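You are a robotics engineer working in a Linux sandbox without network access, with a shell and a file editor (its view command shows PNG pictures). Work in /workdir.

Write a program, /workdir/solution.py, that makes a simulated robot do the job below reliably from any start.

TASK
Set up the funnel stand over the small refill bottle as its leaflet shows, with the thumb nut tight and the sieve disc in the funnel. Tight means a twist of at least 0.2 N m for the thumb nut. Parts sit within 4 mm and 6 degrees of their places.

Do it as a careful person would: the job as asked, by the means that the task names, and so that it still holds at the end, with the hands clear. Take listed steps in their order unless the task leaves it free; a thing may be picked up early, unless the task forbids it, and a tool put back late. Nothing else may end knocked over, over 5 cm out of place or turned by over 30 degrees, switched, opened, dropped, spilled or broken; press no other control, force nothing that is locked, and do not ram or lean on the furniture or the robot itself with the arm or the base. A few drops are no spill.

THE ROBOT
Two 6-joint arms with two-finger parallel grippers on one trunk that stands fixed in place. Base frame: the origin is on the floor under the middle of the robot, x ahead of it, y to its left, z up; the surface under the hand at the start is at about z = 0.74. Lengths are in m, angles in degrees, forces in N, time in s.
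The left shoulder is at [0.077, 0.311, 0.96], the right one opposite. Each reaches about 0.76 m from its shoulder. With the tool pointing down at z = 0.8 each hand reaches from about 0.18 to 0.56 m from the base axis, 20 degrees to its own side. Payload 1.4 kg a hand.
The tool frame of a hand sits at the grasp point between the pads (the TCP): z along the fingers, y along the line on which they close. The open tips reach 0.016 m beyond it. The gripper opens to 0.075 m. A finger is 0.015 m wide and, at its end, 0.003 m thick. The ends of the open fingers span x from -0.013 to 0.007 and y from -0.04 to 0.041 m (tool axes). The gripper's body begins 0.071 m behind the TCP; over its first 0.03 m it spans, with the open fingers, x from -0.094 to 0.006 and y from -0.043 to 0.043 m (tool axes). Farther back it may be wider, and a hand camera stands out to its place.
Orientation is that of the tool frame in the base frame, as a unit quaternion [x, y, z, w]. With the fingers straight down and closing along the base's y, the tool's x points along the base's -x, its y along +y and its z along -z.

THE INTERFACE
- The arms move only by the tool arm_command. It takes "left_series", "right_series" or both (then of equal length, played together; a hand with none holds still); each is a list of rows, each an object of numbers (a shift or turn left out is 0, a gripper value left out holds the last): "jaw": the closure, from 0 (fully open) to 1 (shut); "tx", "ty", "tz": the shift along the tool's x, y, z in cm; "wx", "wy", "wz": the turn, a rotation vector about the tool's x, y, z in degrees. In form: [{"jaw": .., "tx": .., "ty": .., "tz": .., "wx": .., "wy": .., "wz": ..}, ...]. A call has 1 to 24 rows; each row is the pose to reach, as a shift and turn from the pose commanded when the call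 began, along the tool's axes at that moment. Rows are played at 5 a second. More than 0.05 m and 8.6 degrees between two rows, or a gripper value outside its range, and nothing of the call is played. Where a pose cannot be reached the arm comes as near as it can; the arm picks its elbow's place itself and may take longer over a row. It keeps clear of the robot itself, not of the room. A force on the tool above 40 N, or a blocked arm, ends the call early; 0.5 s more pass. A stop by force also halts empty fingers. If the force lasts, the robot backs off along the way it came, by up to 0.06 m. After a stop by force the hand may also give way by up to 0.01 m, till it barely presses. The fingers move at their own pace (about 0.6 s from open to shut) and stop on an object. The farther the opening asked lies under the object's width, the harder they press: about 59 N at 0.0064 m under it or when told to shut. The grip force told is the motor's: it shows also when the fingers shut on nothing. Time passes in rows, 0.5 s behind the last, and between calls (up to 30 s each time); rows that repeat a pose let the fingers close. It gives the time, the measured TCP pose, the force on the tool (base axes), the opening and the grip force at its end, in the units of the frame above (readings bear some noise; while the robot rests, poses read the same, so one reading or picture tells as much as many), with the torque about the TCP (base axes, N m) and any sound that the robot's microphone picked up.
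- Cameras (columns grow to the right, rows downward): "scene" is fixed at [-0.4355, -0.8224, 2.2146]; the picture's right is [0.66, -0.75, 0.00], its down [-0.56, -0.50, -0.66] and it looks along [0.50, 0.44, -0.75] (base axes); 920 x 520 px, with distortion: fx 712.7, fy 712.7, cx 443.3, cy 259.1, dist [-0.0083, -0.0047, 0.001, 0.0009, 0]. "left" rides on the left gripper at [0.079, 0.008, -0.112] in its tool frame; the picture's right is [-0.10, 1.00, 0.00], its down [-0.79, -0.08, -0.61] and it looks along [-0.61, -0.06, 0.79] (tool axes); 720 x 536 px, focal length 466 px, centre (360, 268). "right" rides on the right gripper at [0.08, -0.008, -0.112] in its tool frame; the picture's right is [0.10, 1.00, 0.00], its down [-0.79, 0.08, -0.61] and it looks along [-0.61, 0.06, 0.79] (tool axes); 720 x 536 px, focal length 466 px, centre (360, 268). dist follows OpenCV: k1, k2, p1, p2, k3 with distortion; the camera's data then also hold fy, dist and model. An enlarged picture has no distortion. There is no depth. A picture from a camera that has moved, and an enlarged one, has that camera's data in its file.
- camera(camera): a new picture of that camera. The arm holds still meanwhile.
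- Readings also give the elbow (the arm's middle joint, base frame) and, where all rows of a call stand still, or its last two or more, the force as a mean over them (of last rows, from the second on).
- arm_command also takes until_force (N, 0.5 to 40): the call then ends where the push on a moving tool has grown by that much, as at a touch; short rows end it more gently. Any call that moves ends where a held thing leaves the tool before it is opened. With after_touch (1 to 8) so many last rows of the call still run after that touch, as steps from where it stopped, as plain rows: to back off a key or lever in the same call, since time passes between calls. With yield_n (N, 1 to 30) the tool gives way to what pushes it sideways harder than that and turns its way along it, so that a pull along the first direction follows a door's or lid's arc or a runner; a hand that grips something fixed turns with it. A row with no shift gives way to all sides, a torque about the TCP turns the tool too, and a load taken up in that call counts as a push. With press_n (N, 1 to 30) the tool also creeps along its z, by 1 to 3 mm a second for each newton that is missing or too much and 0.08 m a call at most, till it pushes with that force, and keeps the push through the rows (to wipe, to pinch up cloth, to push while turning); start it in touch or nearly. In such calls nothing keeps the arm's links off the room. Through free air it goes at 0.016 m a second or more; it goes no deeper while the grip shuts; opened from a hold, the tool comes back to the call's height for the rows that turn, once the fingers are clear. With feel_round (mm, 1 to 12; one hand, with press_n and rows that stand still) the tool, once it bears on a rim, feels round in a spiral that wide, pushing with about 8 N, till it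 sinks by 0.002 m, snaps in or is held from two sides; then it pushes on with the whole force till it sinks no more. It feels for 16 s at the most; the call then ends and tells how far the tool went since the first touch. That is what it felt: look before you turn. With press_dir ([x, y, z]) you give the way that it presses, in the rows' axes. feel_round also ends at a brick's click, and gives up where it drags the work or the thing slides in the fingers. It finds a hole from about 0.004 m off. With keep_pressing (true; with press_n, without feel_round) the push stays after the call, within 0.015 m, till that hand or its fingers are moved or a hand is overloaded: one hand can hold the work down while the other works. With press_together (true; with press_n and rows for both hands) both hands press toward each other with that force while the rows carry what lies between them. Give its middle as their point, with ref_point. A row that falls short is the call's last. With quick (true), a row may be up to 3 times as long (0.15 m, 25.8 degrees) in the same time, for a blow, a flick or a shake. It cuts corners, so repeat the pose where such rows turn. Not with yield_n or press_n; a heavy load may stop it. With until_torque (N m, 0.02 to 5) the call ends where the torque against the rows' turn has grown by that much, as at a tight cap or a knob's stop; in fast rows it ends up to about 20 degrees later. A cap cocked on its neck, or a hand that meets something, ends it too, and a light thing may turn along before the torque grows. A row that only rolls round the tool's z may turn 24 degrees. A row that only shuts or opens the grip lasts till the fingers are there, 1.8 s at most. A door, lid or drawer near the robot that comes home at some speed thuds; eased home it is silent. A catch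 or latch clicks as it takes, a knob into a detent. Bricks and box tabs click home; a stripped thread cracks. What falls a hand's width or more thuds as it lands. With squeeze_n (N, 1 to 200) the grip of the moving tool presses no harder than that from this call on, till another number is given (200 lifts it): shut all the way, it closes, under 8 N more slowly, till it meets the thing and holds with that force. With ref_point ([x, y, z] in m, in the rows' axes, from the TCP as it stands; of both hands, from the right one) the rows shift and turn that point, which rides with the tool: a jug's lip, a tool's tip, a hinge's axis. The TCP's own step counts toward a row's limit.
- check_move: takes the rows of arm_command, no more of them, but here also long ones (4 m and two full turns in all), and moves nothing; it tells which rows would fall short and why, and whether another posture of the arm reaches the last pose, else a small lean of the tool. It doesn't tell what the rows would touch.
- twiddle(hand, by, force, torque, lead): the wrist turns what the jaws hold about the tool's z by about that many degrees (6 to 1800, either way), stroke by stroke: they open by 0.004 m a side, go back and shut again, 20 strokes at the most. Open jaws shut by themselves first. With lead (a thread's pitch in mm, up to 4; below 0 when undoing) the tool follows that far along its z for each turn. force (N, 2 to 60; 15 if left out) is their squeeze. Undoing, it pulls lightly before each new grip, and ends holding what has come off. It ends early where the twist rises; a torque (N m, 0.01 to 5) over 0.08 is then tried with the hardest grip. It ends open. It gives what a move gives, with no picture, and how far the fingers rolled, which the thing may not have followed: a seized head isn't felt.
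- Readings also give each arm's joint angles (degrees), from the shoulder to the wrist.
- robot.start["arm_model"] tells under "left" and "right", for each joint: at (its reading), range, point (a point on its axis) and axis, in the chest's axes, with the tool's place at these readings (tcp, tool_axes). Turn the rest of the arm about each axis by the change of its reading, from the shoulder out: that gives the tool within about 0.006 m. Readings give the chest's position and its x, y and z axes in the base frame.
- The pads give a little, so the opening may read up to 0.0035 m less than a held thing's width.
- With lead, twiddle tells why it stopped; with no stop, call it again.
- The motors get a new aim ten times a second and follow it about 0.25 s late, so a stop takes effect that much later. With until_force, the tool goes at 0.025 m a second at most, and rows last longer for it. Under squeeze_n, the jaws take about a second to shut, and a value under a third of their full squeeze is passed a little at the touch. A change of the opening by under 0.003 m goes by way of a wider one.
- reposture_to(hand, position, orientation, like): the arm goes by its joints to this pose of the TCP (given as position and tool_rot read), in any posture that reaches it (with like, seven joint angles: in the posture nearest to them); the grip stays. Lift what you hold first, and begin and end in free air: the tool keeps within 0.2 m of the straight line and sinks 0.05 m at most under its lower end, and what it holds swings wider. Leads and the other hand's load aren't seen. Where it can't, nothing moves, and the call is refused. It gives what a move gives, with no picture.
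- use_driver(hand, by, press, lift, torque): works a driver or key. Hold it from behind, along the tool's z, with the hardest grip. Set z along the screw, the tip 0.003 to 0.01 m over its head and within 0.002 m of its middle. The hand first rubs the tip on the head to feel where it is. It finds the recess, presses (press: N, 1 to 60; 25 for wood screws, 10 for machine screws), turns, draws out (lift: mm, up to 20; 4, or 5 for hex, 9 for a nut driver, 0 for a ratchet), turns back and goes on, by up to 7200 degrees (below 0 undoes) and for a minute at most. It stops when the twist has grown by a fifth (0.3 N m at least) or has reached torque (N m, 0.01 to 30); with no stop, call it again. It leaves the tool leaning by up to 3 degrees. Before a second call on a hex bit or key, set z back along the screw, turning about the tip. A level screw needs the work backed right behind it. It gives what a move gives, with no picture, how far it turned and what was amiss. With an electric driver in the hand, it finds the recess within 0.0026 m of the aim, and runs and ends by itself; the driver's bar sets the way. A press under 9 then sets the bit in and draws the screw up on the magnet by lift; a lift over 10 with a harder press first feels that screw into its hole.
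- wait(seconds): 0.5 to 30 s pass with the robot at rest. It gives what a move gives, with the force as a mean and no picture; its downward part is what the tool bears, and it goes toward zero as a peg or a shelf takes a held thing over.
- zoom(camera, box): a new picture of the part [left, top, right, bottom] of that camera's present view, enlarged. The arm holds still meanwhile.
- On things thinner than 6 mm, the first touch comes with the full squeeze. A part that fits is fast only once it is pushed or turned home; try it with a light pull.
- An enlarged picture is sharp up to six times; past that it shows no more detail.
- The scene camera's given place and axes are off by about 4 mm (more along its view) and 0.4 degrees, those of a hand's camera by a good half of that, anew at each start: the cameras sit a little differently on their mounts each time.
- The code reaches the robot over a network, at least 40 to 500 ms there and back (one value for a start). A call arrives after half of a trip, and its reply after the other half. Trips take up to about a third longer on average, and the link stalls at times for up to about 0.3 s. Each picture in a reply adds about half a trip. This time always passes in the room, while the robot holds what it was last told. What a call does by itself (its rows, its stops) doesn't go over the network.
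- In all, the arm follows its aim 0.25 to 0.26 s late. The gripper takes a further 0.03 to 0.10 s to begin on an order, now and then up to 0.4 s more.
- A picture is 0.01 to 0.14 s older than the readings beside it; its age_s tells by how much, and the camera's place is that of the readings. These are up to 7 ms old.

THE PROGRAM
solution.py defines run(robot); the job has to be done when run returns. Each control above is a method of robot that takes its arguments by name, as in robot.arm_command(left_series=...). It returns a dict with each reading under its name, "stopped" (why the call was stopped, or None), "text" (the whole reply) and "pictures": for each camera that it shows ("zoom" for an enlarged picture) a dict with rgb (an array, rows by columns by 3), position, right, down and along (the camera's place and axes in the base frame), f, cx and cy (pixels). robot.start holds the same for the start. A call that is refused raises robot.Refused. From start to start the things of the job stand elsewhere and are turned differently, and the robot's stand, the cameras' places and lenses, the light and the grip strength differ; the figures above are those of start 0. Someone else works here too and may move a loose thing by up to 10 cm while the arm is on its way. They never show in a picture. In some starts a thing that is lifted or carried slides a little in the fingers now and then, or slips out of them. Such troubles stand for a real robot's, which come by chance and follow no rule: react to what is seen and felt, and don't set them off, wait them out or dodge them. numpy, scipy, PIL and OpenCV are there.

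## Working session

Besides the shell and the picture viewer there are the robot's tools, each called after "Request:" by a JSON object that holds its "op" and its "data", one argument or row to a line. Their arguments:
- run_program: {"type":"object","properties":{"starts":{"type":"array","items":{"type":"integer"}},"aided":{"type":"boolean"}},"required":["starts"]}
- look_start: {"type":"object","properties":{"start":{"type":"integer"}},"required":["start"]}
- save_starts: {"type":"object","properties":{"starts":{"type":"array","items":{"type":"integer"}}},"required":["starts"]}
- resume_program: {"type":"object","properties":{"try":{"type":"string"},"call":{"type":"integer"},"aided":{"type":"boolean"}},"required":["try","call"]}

Start 0 reads:
time: 0.0
left_position: [0.2629, 0.4616, 0.9774]
left_tool_rot: [0.0, 1.0, 0.005, -0.003]
left_ft_force: [-0.5, 0.0, 0.5]
left_wrist_torque: [0.0, 0.01, 0.0]
left_grip_width: 0.0748
left_grip_force: 0.1
left_joint angles: [-32.9, 5.0, 0.0, 100.1, 74.9, 90.6, -32.8]
left_elbow: [0.0958, 0.3224, 1.2233]
right_position: [0.2614, -0.4667, 0.977]
right_tool_rot: [-0.001, 1.0, -0.006, -0.001]
right_ft_force: [0.4, 0.3, 0.7]
right_wrist_torque: [-0.02, 0.0, 0.0]
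right_grip_width: 0.0751
right_grip_force: 0.1
right_joint angles: [-33.8, 5.0, 0.0, 100.0, 74.6, 90.6, -33.9]
right_elbow: [0.0987, -0.3266, 1.2224]
chest position: [-0.0001, 0.0, 0.9601]
chest axes: [[1.0, 0.0, 0.0], [0.0, 1.0, 0.0], [0.0, 0.0, 1.0]]
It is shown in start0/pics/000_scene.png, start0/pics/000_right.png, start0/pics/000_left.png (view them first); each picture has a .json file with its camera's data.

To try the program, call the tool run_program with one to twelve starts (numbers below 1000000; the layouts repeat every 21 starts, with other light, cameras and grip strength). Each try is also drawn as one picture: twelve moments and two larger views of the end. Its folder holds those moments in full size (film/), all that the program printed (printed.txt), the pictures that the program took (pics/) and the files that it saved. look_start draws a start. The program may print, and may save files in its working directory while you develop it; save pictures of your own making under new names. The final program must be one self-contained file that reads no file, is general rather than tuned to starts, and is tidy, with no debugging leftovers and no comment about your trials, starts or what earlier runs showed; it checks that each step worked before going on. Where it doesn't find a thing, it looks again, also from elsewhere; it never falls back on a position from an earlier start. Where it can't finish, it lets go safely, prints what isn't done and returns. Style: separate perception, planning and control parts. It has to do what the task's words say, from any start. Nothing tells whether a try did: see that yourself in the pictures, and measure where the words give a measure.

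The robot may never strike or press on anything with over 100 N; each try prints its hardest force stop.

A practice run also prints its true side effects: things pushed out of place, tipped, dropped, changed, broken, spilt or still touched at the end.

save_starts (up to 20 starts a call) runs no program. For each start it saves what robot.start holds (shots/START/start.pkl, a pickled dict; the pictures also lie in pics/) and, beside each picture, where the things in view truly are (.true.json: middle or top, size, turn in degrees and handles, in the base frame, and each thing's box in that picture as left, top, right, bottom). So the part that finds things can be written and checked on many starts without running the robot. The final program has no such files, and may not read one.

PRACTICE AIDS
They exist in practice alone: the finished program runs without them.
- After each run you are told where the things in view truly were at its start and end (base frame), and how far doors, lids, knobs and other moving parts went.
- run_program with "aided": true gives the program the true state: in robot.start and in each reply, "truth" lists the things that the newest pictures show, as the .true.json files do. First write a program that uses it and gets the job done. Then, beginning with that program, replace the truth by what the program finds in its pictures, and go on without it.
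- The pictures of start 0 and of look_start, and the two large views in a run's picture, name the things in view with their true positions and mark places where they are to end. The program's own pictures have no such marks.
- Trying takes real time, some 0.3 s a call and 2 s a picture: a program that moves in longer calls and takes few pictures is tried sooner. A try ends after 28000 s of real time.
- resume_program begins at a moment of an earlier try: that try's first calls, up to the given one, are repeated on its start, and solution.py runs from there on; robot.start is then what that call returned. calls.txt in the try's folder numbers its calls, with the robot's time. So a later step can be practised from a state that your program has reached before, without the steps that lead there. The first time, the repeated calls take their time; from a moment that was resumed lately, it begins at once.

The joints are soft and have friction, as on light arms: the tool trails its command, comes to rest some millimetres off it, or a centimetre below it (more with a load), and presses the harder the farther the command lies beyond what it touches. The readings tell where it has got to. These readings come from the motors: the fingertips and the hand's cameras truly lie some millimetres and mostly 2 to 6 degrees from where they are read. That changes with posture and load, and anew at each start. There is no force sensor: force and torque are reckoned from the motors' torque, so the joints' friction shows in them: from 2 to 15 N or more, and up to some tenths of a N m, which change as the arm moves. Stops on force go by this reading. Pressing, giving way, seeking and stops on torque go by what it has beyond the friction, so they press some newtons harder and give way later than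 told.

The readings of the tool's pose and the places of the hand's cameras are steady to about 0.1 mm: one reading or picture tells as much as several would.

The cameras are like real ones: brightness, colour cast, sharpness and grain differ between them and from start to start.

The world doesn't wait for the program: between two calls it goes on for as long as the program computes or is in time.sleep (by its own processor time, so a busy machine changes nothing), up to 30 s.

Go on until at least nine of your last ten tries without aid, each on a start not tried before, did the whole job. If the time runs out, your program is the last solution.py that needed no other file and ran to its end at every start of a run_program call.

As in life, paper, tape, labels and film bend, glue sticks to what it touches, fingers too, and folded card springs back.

```bash
cd /workdir && ls -laR . | head -50 && cat start0/pics/*.json && nproc && free -g && python3 -c "import cv2, scipy, numpy; print(cv2.__version__, scipy.__version__, numpy.__version__)"; python3 --version
```

```text
.:
total 16
drwxr-xr-x  4 agent agent 4096 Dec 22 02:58 .
drwxr-xr-x 22 root  root  4096 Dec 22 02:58 ..
drwxr-xr-x  2 agent agent 4096 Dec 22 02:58 pics
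drwxr-xr-x  3 agent agent 4096 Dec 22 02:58 start0

./pics:
total 8
drwxr-xr-x 2 agent agent 4096 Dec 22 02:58 .
drwxr-xr-x 4 agent agent 4096 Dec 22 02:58 ..

./start0:
total 12
drwxr-xr-x 3 agent agent 4096 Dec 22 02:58 .
drwxr-xr-x 4 agent agent 4096 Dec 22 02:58 ..
drwxr-xr-x 2 agent agent 4096 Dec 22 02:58 pics

./start0/pics:
total 1340
drwxr-xr-x 2 agent agent   4096 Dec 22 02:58 .
drwxr-xr-x 3 agent agent   4096 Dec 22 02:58 ..
-rw-r--r-- 1 agent agent    196 Jan  1  1970 000_left.json
-rw-r--r-- 1 agent agent 399553 Jan  1  1970 000_left.png
-rw-r--r-- 1 agent agent    200 Jan  1  1970 000_right.json
-rw-r--r-- 1 agent agent 406526 Jan  1  1970 000_right.png
-rw-r--r-- 1 agent agent    278 Jan  1  1970 000_scene.json
-rw-r--r-- 1 agent agent 539016 Jan  1  1970 000_scene.png
{"position": [0.1849, 0.4684, 1.09], "right": [0.0953, 0.9954, 0.0086], "down": [0.7903, -0.081, 0.6074], "along": [0.6053, -0.0512, -0.7943], "f": 466.2, "cx": 360.0, "cy": 268.0, "age_s": 0.088}{"position": [0.1824, -0.4729, 1.0892], "right": [-0.1006, 0.9949, -0.0123], "down": [0.7869, 0.0871, 0.6109], "along": [0.6088, 0.0518, -0.7916], "f": 466.2, "cx": 360.0, "cy": 268.0, "age_s": 0.089}{"position": [-0.4355, -0.8224, 2.2146], "right": [0.6622, -0.7493, 0.0], "down": [-0.5617, -0.4964, -0.6618], "along": [0.4959, 0.4383, -0.7497], "f": 712.7, "cx": 443.3, "cy": 259.1, "fy": 712.7, "dist": [-0.0083, -0.0047, 0.001, 0.0009, 0], "model": "radial", "age_s": 0.075}2
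               total        used        free      shared  buff/cache   available
Mem:               3           0           3           0           0           3
Swap:              0           0           0
4.12.0 1.16.1 2.3.5
Python 3.13.15
```

View /workdir/start0/pics/000_scene.png

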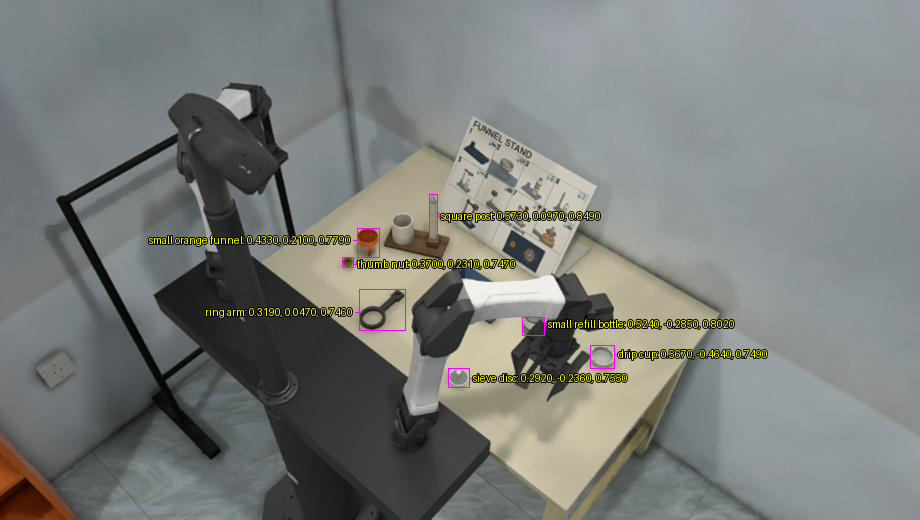

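View /workdir/start0/pics/000_right.png

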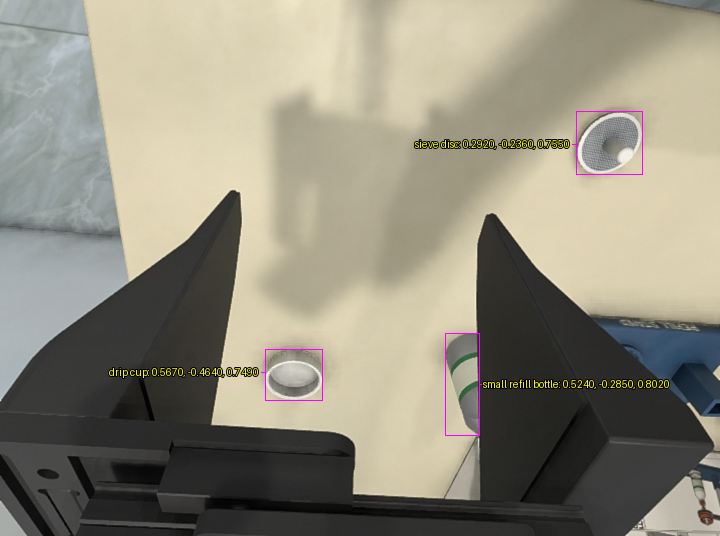

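View /workdir/start0/pics/000_left.png

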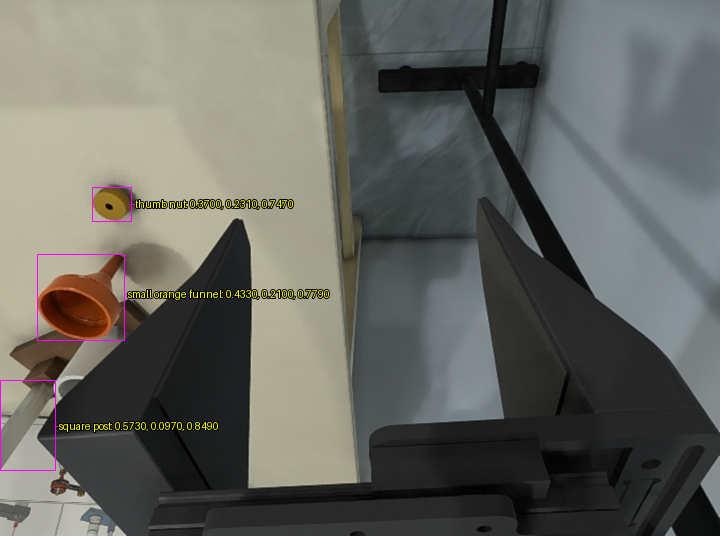

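```bash
cd /workdir && cat > solution.py <<'EOF'
import numpy as np, pickle
def run(robot):
    s = robot.start
    for k,v in s.items():
        if k!='pictures': print(k, v)
    for k,v in s['pictures'].items():
        print(k, {a:(b if a!='rgb' else b.shape) for a,b in v.items()})
    r = robot.zoom(camera='scene', box=[430,105,610,285])
    print(r['text'])
    print({a:(b if a!='rgb' else b.shape) for a,b in r['pictures']['zoom'].items()})
    r = robot.zoom(camera='scene', box=[440,110,540,210])
    r = robot.zoom(camera='scene', box=[510,140,610,240])
    r = robot.zoom(camera='scene', box=[440,170,540,270])
    r = robot.zoom(camera='scene', box=[490,190,590,290])
    r = robot.zoom(camera='scene', box=[330,180,470,340])
EOF
```

```text
(no output)
```

Request:
{"op": "run_program", "data": {
  "starts": [0],
  "aided": true
}}

```text
start 0: the program ran to its end; ended at 2 s after 6 calls; force stops 0; side effects: none; picture: runs/001_start0/film.png
truly, at the start (base frame, m): drip cup middle [0.567, -0.464, 0.749], turned -38.0 degrees; small refill bottle middle [0.524, -0.285, 0.802], turned 33.0 degrees; square post middle [0.573, 0.097, 0.849], turned -66.0 degrees; ring arm middle [0.319, 0.047, 0.746], turned -179.0 degrees; small orange funnel middle [0.433, 0.21, 0.779], turned -97.0 degrees; sieve disc middle [0.292, -0.236, 0.755], turned -166.0 degrees; thumb nut middle [0.37, 0.231, 0.747], turned -61.0 degrees
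truly, at the end (base frame, m): drip cup middle [0.567, -0.464, 0.749], turned -38.0 degrees; small refill bottle middle [0.524, -0.285, 0.802], turned 33.0 degrees; square post middle [0.573, 0.097, 0.849], turned -66.0 degrees; ring arm middle [0.319, 0.047, 0.746], turned -179.0 degrees; small orange funnel middle [0.433, 0.21, 0.779], turned -97.0 degrees; sieve disc middle [0.292, -0.236, 0.755], turned -166.0 degrees; thumb nut middle [0.37, 0.231, 0.747], turned -61.0 degrees
.0, 175.0], [-88.0, 88.0], [2.0, 178.0], [-118.0, 118.0]], 'point': [[0.06, 0.3, -0.0409], [0.0768, 0.3108, 0.0], [0.0768, 0.3108, 0.0], [0.096, 0.3232, 0.263], [0.3078, 0.46, 0.2573], [0.341, 0.4815, 0.1833], [0.3076, 0.4604, 0.148]], 'axis': [[0.0, 0.0, -1.0], [-0.5426, 0.84, 0.0], [0.0, 0.0, 0.0], [-0.5426, 0.84, 0.0], [-0.5426, 0.84, 0.0], [0.84, 0.5426, 0.0006], [0.0056, -0.0097, 0.9999]], 'slides': [False, False, False, False, False, False, False], 'tcp': [0.2629, 0.4616, 0.0173], 'tool_axes': [[-1.0, -0.0009, 0.0056], [-0.0008, 1.0, 0.0097], [-0.0056, 0.0097, -0.9999]]}, 'right': {'at': [-33.82, 5.0, 0.0, 100.04, 74.64, 90.59, -33.93], 'range': [[-148.0, 173.0], [-88.0, 118.0], [0.0, 0.0], [2.0, 175.0], [-88.0, 88.0], [2.0, 178.0], [-118.0, 118.0]], 'point': [[0.06, -0.3, -0.0409], [0.0766, -0.3111, 0.0], [0.0766, -0.3111, 0.0], [0.0957, -0.3239, 0.263], [0.3052, -0.4643, 0.2574], [0.3384, -0.4865, 0.1836], [0.3055, -0.465, 0.1481]], 'axis': [[0.0, 0.0, 1.0], [0.5566, 0.8308, 0.0], [0.0, 0.0, 0.0], [0.5566, 0.8308, 0.0], [0.5566, 0.8308, 0.0], [-0.8307, 0.5566, -0.0057], [-0.001, -0.0117, -0.9999]], 'slides': [False, False, False, False, False, False, False], 'tcp': [0.2614, -0.4666, 0.0171], 'tool_axes': [[-1.0, -0.0019, 0.001], [-0.0019, 0.9999, -0.0117], [-0.001, -0.0117, -0.9999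]]}}
scene {'position': array([-0.4355, -0.8224,  2.2146]), 'right': array([ 0.6622, -0.7493,  0.    ]), 'down': array([-0.5617, -0.4964, -0.6618]), 'along': array([ 0.4959,  0.4383, -0.7497]), 'f': 712.7, 'cx': 443.3, 'cy': 259.1, 'fy': 712.7, 'dist': array([-0.0083, -0.0047,  0.001 ,  0.0009,  0.    ]), 'model': 'radial', 'age_s': 0.075, 'rgb': (520, 920, 3)}
right {'position': array([ 0.1824, -0.4729,  1.0892]), 'right': array([-0.1006,  0.9949, -0.0123]), 'down': array([0.7869, 0.0871, 0.6109]), 'along': array([ 0.6088,  0.0518, -0.7916]), 'f': 466.2, 'cx': 360.0, 'cy': 268.0, 'age_s': 0.089, 'rgb': (536, 720, 3)}
left {'position': array([0.1849, 0.4684, 1.09  ]), 'right': array([0.0953, 0.9954, 0.0086]), 'down': array([ 0.7903, -0.081 ,  0.6074]), 'along': array([ 0.6053, -0.0512, -0.7943]), 'f': 466.2, 'cx': 360.0, 'cy': 268.0, 'age_s': 0.088, 'rgb': (536, 720, 3)}
2.87 times; it has an f, cx and cy of its own
{'position': array([-0.4355, -0.8224,  2.2146]), 'right': array([ 0.6622, -0.7493,  0.    ]), 'down': array([-0.5617, -0.4964, -0.6618]), 'along': array([ 0.4959,  0.4383, -0.7497]), 'f': 2046.4, 'cx': 239.6, 'cy': 443.0, 'age_s': 0.088, 'rgb': (518, 920, 3)}
```

Request:
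{"op": "save_starts", "data": {
  "starts": [0,1,2,3,4,5,6,7,8,9]
}}

```text
shots/0: start.pkl, pics/000_scene.true.json, pics/000_right.true.json, pics/000_left.true.json
shots/1: start.pkl, pics/000_scene.true.json, pics/000_right.true.json, pics/000_left.true.json
shots/2: start.pkl, pics/000_scene.true.json, pics/000_right.true.json, pics/000_left.true.json
shots/3: start.pkl, pics/000_scene.true.json, pics/000_right.true.json, pics/000_left.true.json
shots/4: start.pkl, pics/000_scene.true.json, pics/000_right.true.json, pics/000_left.true.json
shots/5: start.pkl, pics/000_scene.true.json, pics/000_right.true.json, pics/000_left.true.json
shots/6: start.pkl, pics/000_scene.true.json, pics/000_right.true.json, pics/000_left.true.json
shots/7: start.pkl, pics/000_scene.true.json, pics/000_right.true.json, pics/000_left.true.json
shots/8: start.pkl, pics/000_scene.true.json, pics/000_right.true.json, pics/000_left.true.json
shots/9: start.pkl, pics/000_scene.true.json, pics/000_right.true.json, pics/000_left.true.json
```

```bash
cd /workdir && ls -R runs/001_start0 shots/0; cat runs/001_start0/printed.txt | cut -c1-3000; cat runs/001_start0/calls.txt; cat shots/0/pics/000_scene.true.json
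```

```text
runs/001_start0:
calls.txt
film
film.png
pics
printed.txt
solution.py

runs/001_start0/film:
00_0s.png
01_0s.png
02_0s.png
03_0s.png
04_0s.png
05_0s.png
06_2s.png
07_2s.png
08_2s.png
09_2s.png
10_2s.png
11_2s.png

runs/001_start0/pics:
000_left.json
000_left.png
000_right.json
000_right.png
000_scene.json
000_scene.png
001_zoom.json
001_zoom.png
002_zoom.json
002_zoom.png
003_zoom.json
003_zoom.png
004_zoom.json
004_zoom.png
005_zoom.json
005_zoom.png
006_zoom.json
006_zoom.png

shots/0:
pics
start.pkl

shots/0/pics:
000_left.json
000_left.png
000_left.true.json
000_right.json
000_right.png
000_right.true.json
000_scene.json
000_scene.png
000_scene.true.json
stopped None
text time: 0.0
left_position: [0.2629, 0.4616, 0.9774]
left_tool_rot: [0.0, 1.0, 0.005, -0.003]
left_ft_force: [-0.5, 0.0, 0.5]
left_wrist_torque: [0.0, 0.01, 0.0]
left_grip_width: 0.0748
left_grip_force: 0.1
left_joint angles: [-32.9, 5.0, 0.0, 100.1, 74.9, 90.6, -32.8]
left_elbow: [0.0958, 0.3224, 1.2233]
right_position: [0.2614, -0.4667, 0.977]
right_tool_rot: [-0.001, 1.0, -0.006, -0.001]
right_ft_force: [0.4, 0.3, 0.7]
right_wrist_torque: [-0.02, 0.0, 0.0]
right_grip_width: 0.0751
right_grip_force: 0.1
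right_joint angles: [-33.8, 5.0, 0.0, 100.0, 74.6, 90.6, -33.9]
right_elbow: [0.0987, -0.3266, 1.2224]
chest position: [-0.0001, 0.0, 0.9601]
chest axes: [[1.0, 0.0, 0.0], [0.0, 1.0, 0.0], [0.0, 0.0, 1.0]]
time 0.0
left_position [0.2629, 0.4616, 0.9774]
left_tool_rot [0.0, 1.0, 0.005, -0.003]
left_ft_force [-0.5, 0.0, 0.5]
left_wrist_torque [0.0, 0.01, 0.0]
left_grip_width 0.0748
left_grip_force 0.1
left_joint angles [-32.9, 5.0, 0.0, 100.1, 74.9, 90.6, -32.8]
left_elbow [0.0958, 0.3224, 1.2233]
right_position [0.2614, -0.4667, 0.977]
right_tool_rot [-0.001, 1.0, -0.006, -0.001]
right_ft_force [0.4, 0.3, 0.7]
right_wrist_torque [-0.02, 0.0, 0.0]
right_grip_width 0.0751
right_grip_force 0.1
right_joint angles [-33.8, 5.0, 0.0, 100.0, 74.6, 90.6, -33.9]
right_elbow [0.0987, -0.3266, 1.2224]
chest position [-0.0001, 0.0, 0.9601]
chest axes [[1.0, 0.0, 0.0], [0.0, 1.0, 0.0], [0.0, 0.0, 1.0]]
truth [{'name': 'drip cup', 'centre': [0.567, -0.464, 0.749], 'size': [0.058, 0.058, 0.018], 'yaw': -38.0, 'tilt': 0, 'foot_top_z': [0.74, 0.758]}, {'name': 'small refill bottle', 'centre': [0.524, -0.285, 0.802], 'size': [0.05, 0.05, 0.125], 'yaw': 33.0, 'tilt': 0, 'foot_top_z': [0.74, 0.865]}, {'name': 'square post', 'centre': [0.573, 0.097, 0.849], 'size': [0.016, 0.016, 0.19], 'yaw': -66.0, 'tilt': 0, 'foot_top_z': [0.754, 0.944]}, {'name': 'ring arm', 'centre': [0.319, 0.047, 0.746], 'size': [0.142, 0.068, 0.012], 'yaw': -179.0, 'tilt': 0, 'foot_top_z': [0.74, 0.752]}, {'name': 'small orange funnel', 'centre': [0.433, 0.21, 0.779], 'size': [0.058, 0.058, 0.079], 'yaw': -97.0, 'tilt': 0, 'foot_top_z': [0.74, 0.819]}, {'name': 'sieve disc', 'centre': [0.292, -0.236, 0.755], 'size': [0.05, 0.05, 0.03], 'yaw': -166.0, 'tilt': 0, 'foot_top_z': [0.74, 0.77]}, {'name': 'thumb nut', 'centre':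 [0.37, 0.231, 0.747], 'size': [0.027, 0.027, 0.014], 'yaw': -61.0, 'tilt': 0, 'foot_top_z': [0.74, 0.754]}]
arm_model {'left': {'at': [-32.86, 4.95, 0.0, 100.1, 74.91, 90.64, -32.81], 'range': [[-148.0, 173.0], [-88.0, 118.0], [0.0, 0.0], [2.0, 175.0], [-88.0, 88.0], [2.0, 178.0], [-118.0, 118.0]], 'point': [[0.06, 0.3, -0.0409], [0.0768, 0.3108, 0.0], [0.0768, 0.3108, 0.0], [0.096, 0.3232, 0.263], [0.3078, 0.46, 0.2573], [0.341, 0.4815, 0.1833], [0.3076, 0.4604, 0.148]], 'axis': [[0.0, 0.0, -1.0], [-0.5426, 0.84, 0.0], [0.0, 0.0, 0.0], [-0.5426, 0.84, 0.0], [-0.5426, 0.84, 0.0], [0.84, 0.5426, 0.0006], [0.0056, -0.0097, 0.9999]], 'slides': [False, False, False, False, False, False, False], 'tcp': [0.2629, 0.4616, 0.0173], 'tool_axes': [[-1.0, -0.0009, 0.0056], [-0.0008, 1.0, 0.0097], [-0.0056, 0.0097, -0.9999]]}, 'right': {'at': [-33.82, 5.0, 0.0, 100.04, 74.64, 90.59, -33.93], 'range': [[-148.0, 173.0], [-88.0, 118.0], [0.0, 0.0], [2.0, 175.0], [-88.0, 88.0], [2.0, 178.0], [-118.0, 118.0]], 'point': [[0.06, -0.3, -0.0409], [0.0766, -0.3111, 0.0], [0.0766, -0.3111, 0.0], [0.0957, -0.3239, 0.263], [0.3052, -0.4643, 0.2574], [0.3384, -0.4865, 0.1836], [0.3055, -0.465, 0.1481]], 'axis': [[0.0, 0.0, 1.0], [0.5566, 0.8308, 0.0], [0.0, 0.0, 0.0], [0.5566, 0.8308, 0.0], [0.5566, 0.8308, 0.0], [-0.8307, 0.5566, -0.0057], [-0.001, -0.0117, -0.9999]], 'slides': [False, False, False, False, False, False, False], 'tcp': [0.2614, -0.4666, 0.0171], 'tool_axes': [[-1.0, -0.0019, 0.001], [-0.0019, 0.9999, -0.0117], [-0.001, -0.0117, -0.9999]]}}
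scene {'position': array([-0.4355, -0.8224,  2.2146]), 'right': array([ 0.6622, -0.7493,  0.    ]), 'down': array([-0.5617, -0.4964, -0.6618]), 'along': array([ 0.4959,  0.4383, -0.7497]), 'f': 712.7, 'cx': 443.3, 'cy': 259.1, 'fy': 712.7, 'dist': array([-0.0083, -0.0047,  0.001 ,  0.0009,  0.    ]), 'model': 'radial', 'age_s': 0.075, 'rgb': (520, 920, 3)}
right {'position': array([ 0.1824, -0.4729,  1.0892]), 'right': array([-0.1006,  0.9949, -0.0123]), 'down': array([0.7869, 0.0871, 0.6109]), 'along': array([ 0.6088,  0.0518, -0.7916]), 'f': 466.2, 'cx': 360.0, 'cy': 268.0, 'age_s': 0.089, 'rgb': (536, 720, 3)}
left {'position': array([0.1849, 0.4684, 1.09  ]), 'right': array([0.0953, 0.9954, 0.0086]), 'down': array([ 0.7903, -0.081 ,  0.6074]), 'along': array([ 0.6053, -0.0512, -0.7943]), 'f': 466.2, 'cx': 360.0, 'cy': 268.0, 'age_s': 0.088, 'rgb': (536, 720, 3)}
2.87 times; it has an f, cx and cy of its own
{'position': array([-0.4355, -0.8224,  2.2146]), 'right': array([ 0.6622, -0.7493,  0.    ]), 'down': array([-0.5617, -0.4964, -0.6618]), 'along': array([ 0.4959,  0.4383, -0.7497]), 'f': 2046.4, 'cx': 239.6, 'cy': 443.0, 'age_s': 0.088, 'rgb': (518, 920, 3)}
1 0.2 s zoom
2 0.5 s zoom
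3 0.9 s zoom
4 1.3 s zoom
5 1.7 s zoom
6 2.1 s zoom
{"time_s": 0.0, "things": [{"name": "drip cup", "centre": [0.567, -0.464, 0.749], "size": [0.058, 0.058, 0.018], "yaw": -38.0, "tilt": 0, "foot_top_z": [0.74, 0.758], "box": [590, 345, 614, 368]}, {"name": "small refill bottle", "centre": [0.524, -0.285, 0.802], "size": [0.05, 0.05, 0.125], "yaw": 33.0, "tilt": 0, "foot_top_z": [0.74, 0.865], "box": [522, 317, 544, 335]}, {"name": "square post", "centre": [0.573, 0.097, 0.849], "size": [0.016, 0.016, 0.19], "yaw": -66.0, "tilt": 0, "foot_top_z": [0.754, 0.944], "box": [429, 194, 437, 241]}, {"name": "ring arm", "centre": [0.319, 0.047, 0.746], "size": [0.142, 0.068, 0.012], "yaw": -179.0, "tilt": 0, "foot_top_z": [0.74, 0.752], "box": [359, 289, 405, 330]}, {"name": "small orange funnel", "centre": [0.433, 0.21, 0.779], "size": [0.058, 0.058, 0.079], "yaw": -97.0, "tilt": 0, "foot_top_z": [0.74, 0.819], "box": [357, 228, 379, 257]}, {"name": "sieve disc", "centre": [0.292, -0.236, 0.755], "size": [0.05, 0.05, 0.03], "yaw": -166.0, "tilt": 0, "foot_top_z": [0.74, 0.77], "box": [448, 368, 469, 387]}, {"name": "thumb nut", "centre": [0.37, 0.231, 0.747], "size": [0.027, 0.027, 0.014], "yaw": -61.0, "tilt": 0, "foot_top_z": [0.74, 0.754], "box": [342, 257, 353, 267]}]}
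```

View /workdir/runs/001_start0/pics/001_zoom.png

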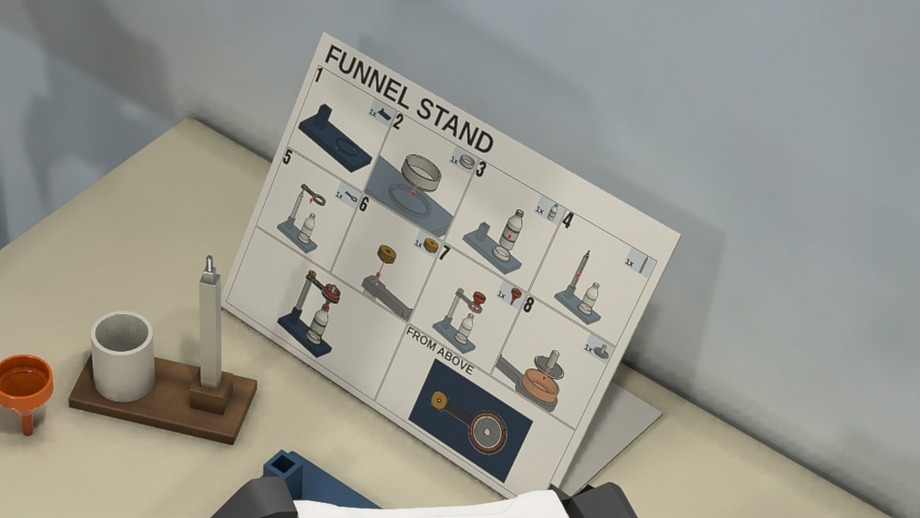

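View /workdir/runs/001_start0/pics/002_zoom.png

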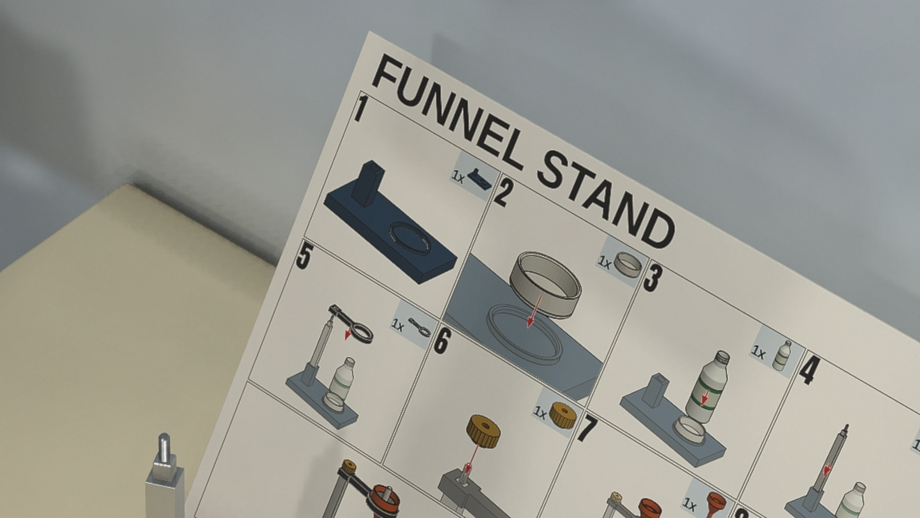

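View /workdir/runs/001_start0/pics/006_zoom.png

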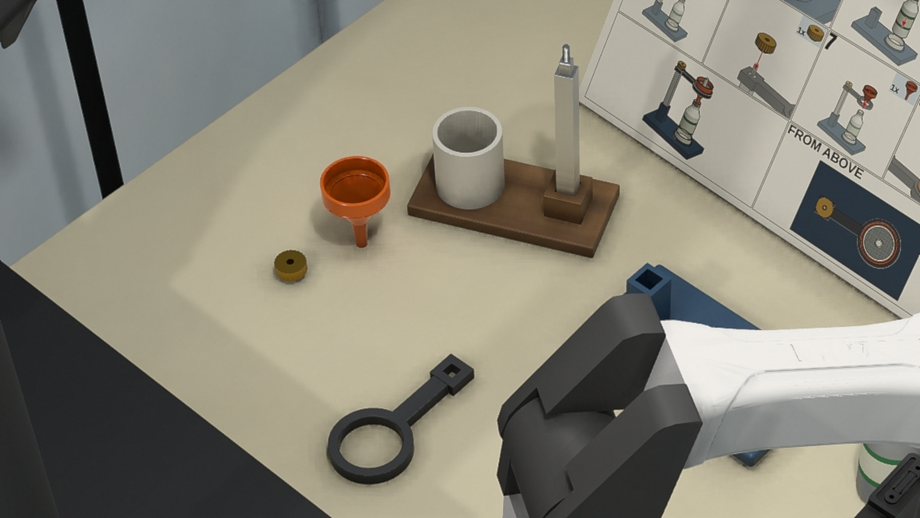

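View /workdir/runs/001_start0/film.png

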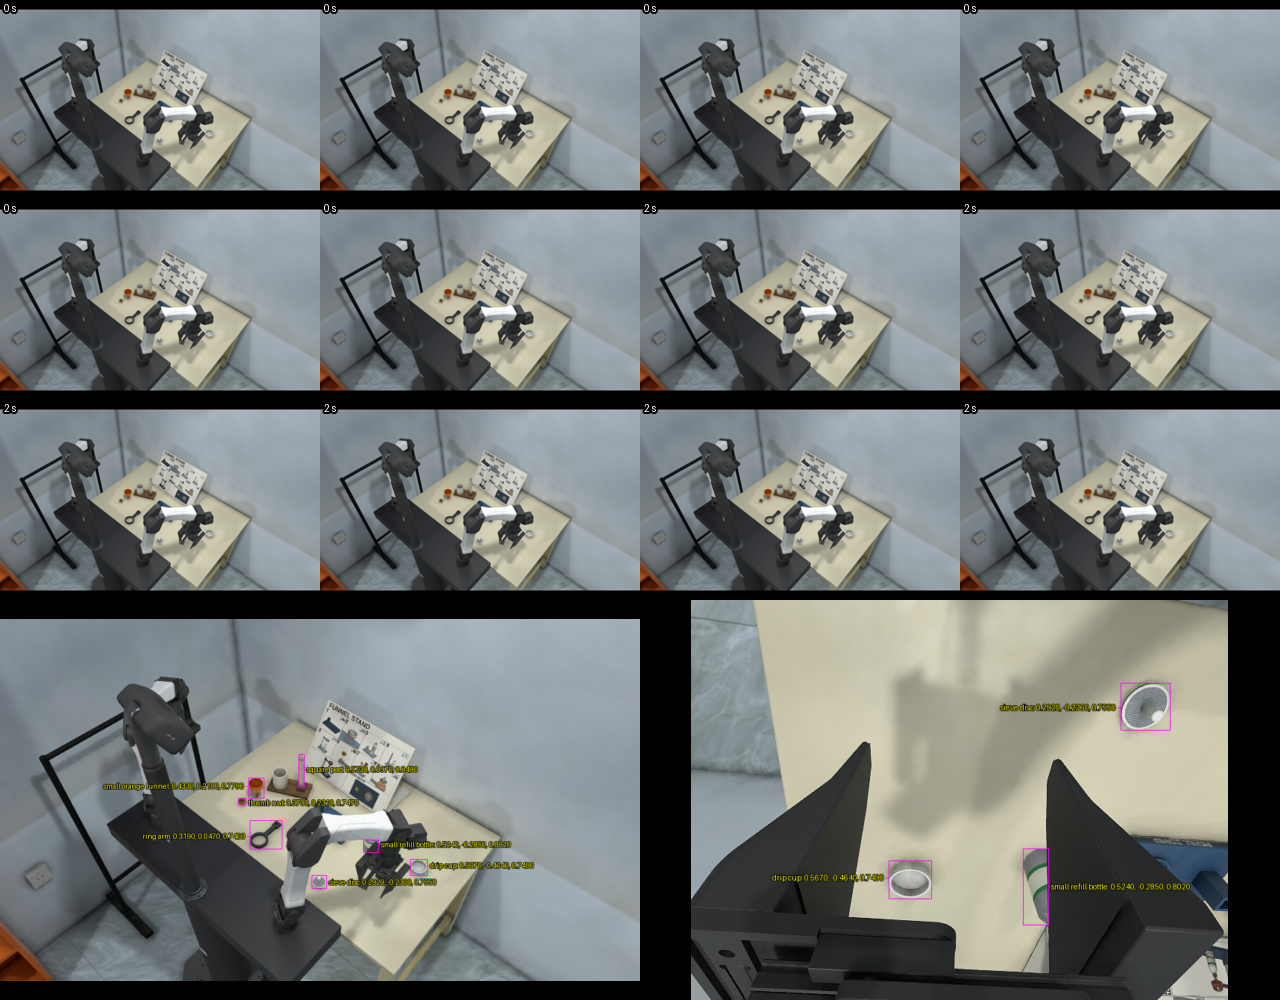

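```bash
cd /workdir && mkdir -p tmp && python3 -c "
import json,cv2,numpy as np,pickle
ims=[]
for s in range(10):
    t=json.load(open(f'shots/{s}/pics/000_scene.true.json'))
    d=pickle.load(open(f'shots/{s}/start.pkl','rb'))
    print(s, d['pictures']['scene']['position'], d['pictures']['scene']['along'], d['left_position'], d['right_position'], d['chest position'])
    for th in t['things']: print('   ',th['name'],th['centre'],th['size'],th['yaw'],th['tilt'],th['foot_top_z'])
    ims.append(d['pictures']['scene']['rgb'][:,:,::-1])
cv2.imwrite('tmp/a.png',np.vstack([np.hstack(ims[i:i+2]) for i in (0,2,4)]))
cv2.imwrite('tmp/b.png',np.vstack([np.hstack(ims[i:i+2]) for i in (6,8)]))
"
```

```text
0 [-0.4355 -0.8224  2.2146] [ 0.4959  0.4383 -0.7497] [0.2629, 0.4616, 0.9774] [0.2614, -0.4667, 0.977] [-0.0001, 0.0, 0.9601]
    drip cup [0.567, -0.464, 0.749] [0.058, 0.058, 0.018] -38.0 0 [0.74, 0.758]
    small refill bottle [0.524, -0.285, 0.802] [0.05, 0.05, 0.125] 33.0 0 [0.74, 0.865]
    square post [0.573, 0.097, 0.849] [0.016, 0.016, 0.19] -66.0 0 [0.754, 0.944]
    ring arm [0.319, 0.047, 0.746] [0.142, 0.068, 0.012] -179.0 0 [0.74, 0.752]
    small orange funnel [0.433, 0.21, 0.779] [0.058, 0.058, 0.079] -97.0 0 [0.74, 0.819]
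    sieve disc [0.292, -0.236, 0.755] [0.05, 0.05, 0.03] -166.0 0 [0.74, 0.77]
    thumb nut [0.37, 0.231, 0.747] [0.027, 0.027, 0.014] -61.0 0 [0.74, 0.754]
1 [ 0.0736 -0.6435  1.4071] [ 0.3476  0.7494 -0.5635] [0.296, 0.2628, 1.0167] [0.2718, -0.0237, 0.9783] [-0.0001, -0.0, 0.96]
    drip cup [0.292, 0.0, 0.749] [0.058, 0.058, 0.018] 112.0 0 [0.74, 0.758]
    small refill bottle [0.27, -0.125, 0.802] [0.05, 0.05, 0.125] 117.0 0 [0.74, 0.865]
    square post [0.512, 0.251, 0.849] [0.016, 0.016, 0.19] -83.0 0 [0.754, 0.944]
    ring arm [0.294, 0.173, 0.746] [0.142, 0.068, 0.012] -111.0 0 [0.74, 0.752]
    small orange funnel [0.364, 0.249, 0.779] [0.058, 0.058, 0.079] 73.0 0 [0.74, 0.819]
    sieve disc [0.406, -0.206, 0.755] [0.05, 0.05, 0.03] -53.0 0 [0.74, 0.77]
    thumb nut [0.597, 0.166, 0.747] [0.027, 0.027, 0.014] -99.0 0 [0.74, 0.754]
    funnel stand base [0.47, 0.0, 0.774] [0.19, 0.11, 0.068] -90.0 0 [0.74, 0.808]
    funnel holder [0.506, 0.3, 0.78] [0.17, 0.08, 0.08] -83.0 0 [0.74, 0.82]
2 [-0.2254 -0.9761  2.1343] [ 0.3573  0.5906 -0.7235] [0.329, 0.2191, 0.9789] [0.2814, -0.4302, 0.9771] [-0.0001, 0.0001, 0.9601]
    drip cup [0.393, -0.144, 0.749] [0.058, 0.058, 0.018] -53.0 0 [0.74, 0.758]
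    small refill bottle [0.349, -0.263, 0.802] [0.05, 0.05, 0.125] 73.0 0 [0.74, 0.865]
    square post [0.53, 0.082, 0.849] [0.016, 0.016, 0.19] -70.0 0 [0.754, 0.944]
    ring arm [0.324, 0.032, 0.746] [0.142, 0.068, 0.012] 125.0 0 [0.74, 0.752]
    small orange funnel [0.535, 0.296, 0.779] [0.058, 0.058, 0.079] -61.0 0 [0.74, 0.819]
    sieve disc [0.542, -0.33, 0.755] [0.05, 0.05, 0.03] -127.0 0 [0.74, 0.77]
    thumb nut [0.372, 0.227, 0.747] [0.027, 0.027, 0.014] 24.0 0 [0.74, 0.754]
    funnel holder [0.513, 0.129, 0.78] [0.17, 0.08, 0.08] -70.0 0 [0.74, 0.82]
    funnel stand base [0.52, -0.1, 0.774] [0.19, 0.11, 0.068] -90.0 0 [0.74, 0.808]
3 [-0.1173 -1.174   2.0922] [ 0.3515  0.6065 -0.7132] [0.293, 0.4125, 0.9777] [0.2206, -0.5057, 0.9777] [-0.0, -0.0, 0.9602]
    drip cup [0.403, -0.156, 0.749] [0.058, 0.058, 0.018] 159.0 0 [0.74, 0.758]
    small refill bottle [0.427, -0.366, 0.802] [0.05, 0.05, 0.125] 73.0 0 [0.74, 0.865]
    square post [0.628, 0.014, 0.849] [0.016, 0.016, 0.19] -93.0 0 [0.754, 0.944]
    ring arm [0.496, 0.077, 0.746] [0.142, 0.068, 0.012] 79.0 0 [0.74, 0.752]
    small orange funnel [0.518, 0.21, 0.779] [0.058, 0.058, 0.079] -115.0 180 [0.74, 0.819]
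    sieve disc [0.508, -0.342, 0.755] [0.05, 0.05, 0.03] 70.0 0 [0.74, 0.77]
    thumb nut [0.591, -0.379, 0.747] [0.027, 0.027, 0.014] -56.0 0 [0.74, 0.754]
4 [0.6101 0.6163 1.4993] [-0.1848 -0.746  -0.6398] [0.2827, 0.4268, 0.9748] [0.2315, -0.4953, 0.9778] [-0.0001, 0.0001, 0.96]
    drip cup [0.311, -0.178, 0.749] [0.058, 0.058, 0.018] 148.0 0 [0.74, 0.758]
    small refill bottle [0.206, -0.448, 0.802] [0.05, 0.05, 0.125] 176.0 0 [0.74, 0.865]
    square post [0.655, 0.021, 0.849] [0.016, 0.016, 0.19] -155.0 0 [0.754, 0.944]
    ring arm [0.403, 0.004, 0.746] [0.142, 0.068, 0.012] -144.0 0 [0.74, 0.752]
    small orange funnel [0.465, 0.055, 0.779] [0.058, 0.058, 0.079] -84.0 0 [0.74, 0.819]
    sieve disc [0.424, -0.298, 0.755] [0.05, 0.05, 0.03] -3.0 0 [0.74, 0.77]
    thumb nut [0.616, -0.18, 0.747] [0.027, 0.027, 0.014] 38.0 0 [0.74, 0.754]
5 [0.2105 0.212  1.8059] [ 0.2196 -0.2907 -0.9313] [0.2801, 0.4354, 0.9994] [0.3343, -0.2106, 0.9787] [0.0, -0.0, 0.9598]
    drip cup [0.413, -0.241, 0.749] [0.058, 0.058, 0.018] -73.0 0 [0.74, 0.758]
    small refill bottle [0.327, -0.138, 0.802] [0.05, 0.05, 0.125] -178.0 0 [0.74, 0.865]
    square post [0.593, 0.15, 0.849] [0.016, 0.016, 0.19] -71.0 0 [0.754, 0.944]
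    ring arm [0.35, 0.149, 0.746] [0.142, 0.068, 0.012] -104.0 0 [0.74, 0.752]
    small orange funnel [0.637, -0.127, 0.779] [0.058, 0.058, 0.079] 148.0 0 [0.74, 0.819]
    sieve disc [0.523, -0.405, 0.755] [0.05, 0.05, 0.03] 180.0 0 [0.74, 0.77]
    thumb nut [0.379, -0.008, 0.747] [0.027, 0.027, 0.014] 145.0 0 [0.74, 0.754]
    funnel stand base [0.52, -0.1, 0.774] [0.19, 0.11, 0.068] -90.0 0 [0.74, 0.808]
6 [0.2085 0.6035 1.6337] [ 0.217  -0.5347 -0.8167] [0.2484, 0.476, 0.9786] [0.2706, -0.4516, 0.9755] [-0.0001, 0.0001, 0.9601]
    drip cup [0.477, -0.298, 0.749] [0.058, 0.058, 0.018] 65.0 0 [0.74, 0.758]
    small refill bottle [0.367, -0.161, 0.802] [0.05, 0.05, 0.125] 109.0 0 [0.74, 0.865]
    square post [0.67, 0.131, 0.849] [0.016, 0.016, 0.19] -53.0 0 [0.754, 0.944]
    ring arm [0.487, 0.244, 0.746] [0.142, 0.068, 0.012] 105.0 0 [0.74, 0.752]
    small orange funnel [0.45, 0.288, 0.791] [0.058, 0.058, 0.079] 28.0 0 [0.752, 0.831]
    sieve disc [0.63, -0.248, 0.755] [0.05, 0.05, 0.03] -23.0 0 [0.74, 0.77]
    thumb nut [0.506, 0.101, 0.747] [0.027, 0.027, 0.014] 28.0 0 [0.74, 0.754]
7 [ 0.1247 -0.7359  1.3869] [ 0.3653  0.7354 -0.5707] [0.3202, 0.0991, 0.9789] [0.2953, -0.1559, 0.9785] [0.0001, -0.0002, 0.9599]
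    drip cup [0.312, -0.021, 0.749] [0.058, 0.058, 0.018] -117.0 0 [0.74, 0.758]
    small refill bottle [0.349, -0.147, 0.802] [0.05, 0.05, 0.125] 163.0 0 [0.74, 0.865]
    square post [0.553, 0.151, 0.849] [0.016, 0.016, 0.19] -69.0 0 [0.754, 0.944]
    ring arm [0.306, 0.188, 0.746] [0.142, 0.068, 0.012] 78.0 0 [0.74, 0.752]
    small orange funnel [0.575, -0.043, 0.779] [0.058, 0.058, 0.079] -15.0 0 [0.74, 0.819]
    sieve disc [0.49, -0.375, 0.755] [0.05, 0.05, 0.03] 71.0 0 [0.74, 0.77]
    thumb nut [0.346, -0.245, 0.747] [0.027, 0.027, 0.014] 113.0 0 [0.74, 0.754]
    funnel stand base [0.47, -0.05, 0.774] [0.19, 0.11, 0.068] -90.0 0 [0.74, 0.808]
    funnel holder [0.535, 0.197, 0.78] [0.17, 0.08, 0.08] -69.0 0 [0.74, 0.82]
8 [ 0.1606 -0.5777  1.546 ] [ 0.2146  0.6532 -0.7262] [0.3412, 0.1998, 0.9786] [0.2657, -0.0674, 1.0121] [0.0001, -0.0002, 0.9599]
    drip cup [0.274, -0.074, 0.749] [0.058, 0.058, 0.018] 165.0 0 [0.74, 0.758]
    small refill bottle [0.412, -0.298, 0.802] [0.05, 0.05, 0.125] 21.0 0 [0.74, 0.865]
    square post [0.541, 0.176, 0.849] [0.016, 0.016, 0.19] -73.0 0 [0.754, 0.944]
    ring arm [0.307, 0.23, 0.746] [0.142, 0.068, 0.012] 175.0 0 [0.74, 0.752]
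    small orange funnel [0.504, 0.105, 0.779] [0.058, 0.058, 0.079] -172.0 0 [0.74, 0.819]
    sieve disc [0.366, -0.064, 0.755] [0.05, 0.05, 0.03] 9.0 0 [0.74, 0.77]
    thumb nut [0.3, 0.116, 0.747] [0.027, 0.027, 0.014] -37.0 0 [0.74, 0.754]
    funnel holder [0.526, 0.224, 0.78] [0.17, 0.08, 0.08] -73.0 0 [0.74, 0.82]
    funnel stand base [0.47, -0.05, 0.774] [0.19, 0.11, 0.068] -90.0 0 [0.74, 0.808]
    funnel stand leaflet [0.683, -0.122, 0.873] [0.42, 0.193, 0.265] -93.0 0 [0.74, 1.005]
9 [-0.0722 -0.8705  1.4025] [ 0.4801  0.6646 -0.5725] [0.2687, 0.0556, 0.979] [0.3415, -0.1979, 0.9785] [0.0001, -0.0, 0.96]
    drip cup [0.35, -0.338, 0.749] [0.058, 0.058, 0.018] -128.0 0 [0.74, 0.758]
    small refill bottle [0.509, -0.589, 0.802] [0.05, 0.05, 0.125] 44.0 0 [0.74, 0.865]
    square post [0.484, 0.104, 0.849] [0.016, 0.016, 0.19] -110.0 0 [0.754, 0.944]
    ring arm [0.269, 0.025, 0.746] [0.142, 0.068, 0.012] 43.0 0 [0.74, 0.752]
    small orange funnel [0.525, 0.038, 0.779] [0.058, 0.058, 0.079] 87.0 0 [0.74, 0.819]
    sieve disc [0.508, -0.437, 0.755] [0.05, 0.05, 0.03] 2.0 0 [0.74, 0.77]
    thumb nut [0.332, -0.086, 0.747] [0.027, 0.027, 0.014] -23.0 0 [0.74, 0.754]
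    funnel stand base [0.47, -0.15, 0.774] [0.19, 0.11, 0.068] -90.0 0 [0.74, 0.808]
    funnel holder [0.501, 0.151, 0.78] [0.17, 0.08, 0.08] -110.0 0 [0.74, 0.82]
    funnel stand leaflet [0.695, -0.254, 0.873] [0.42, 0.193, 0.265] -92.0 0 [0.74, 1.005]
```

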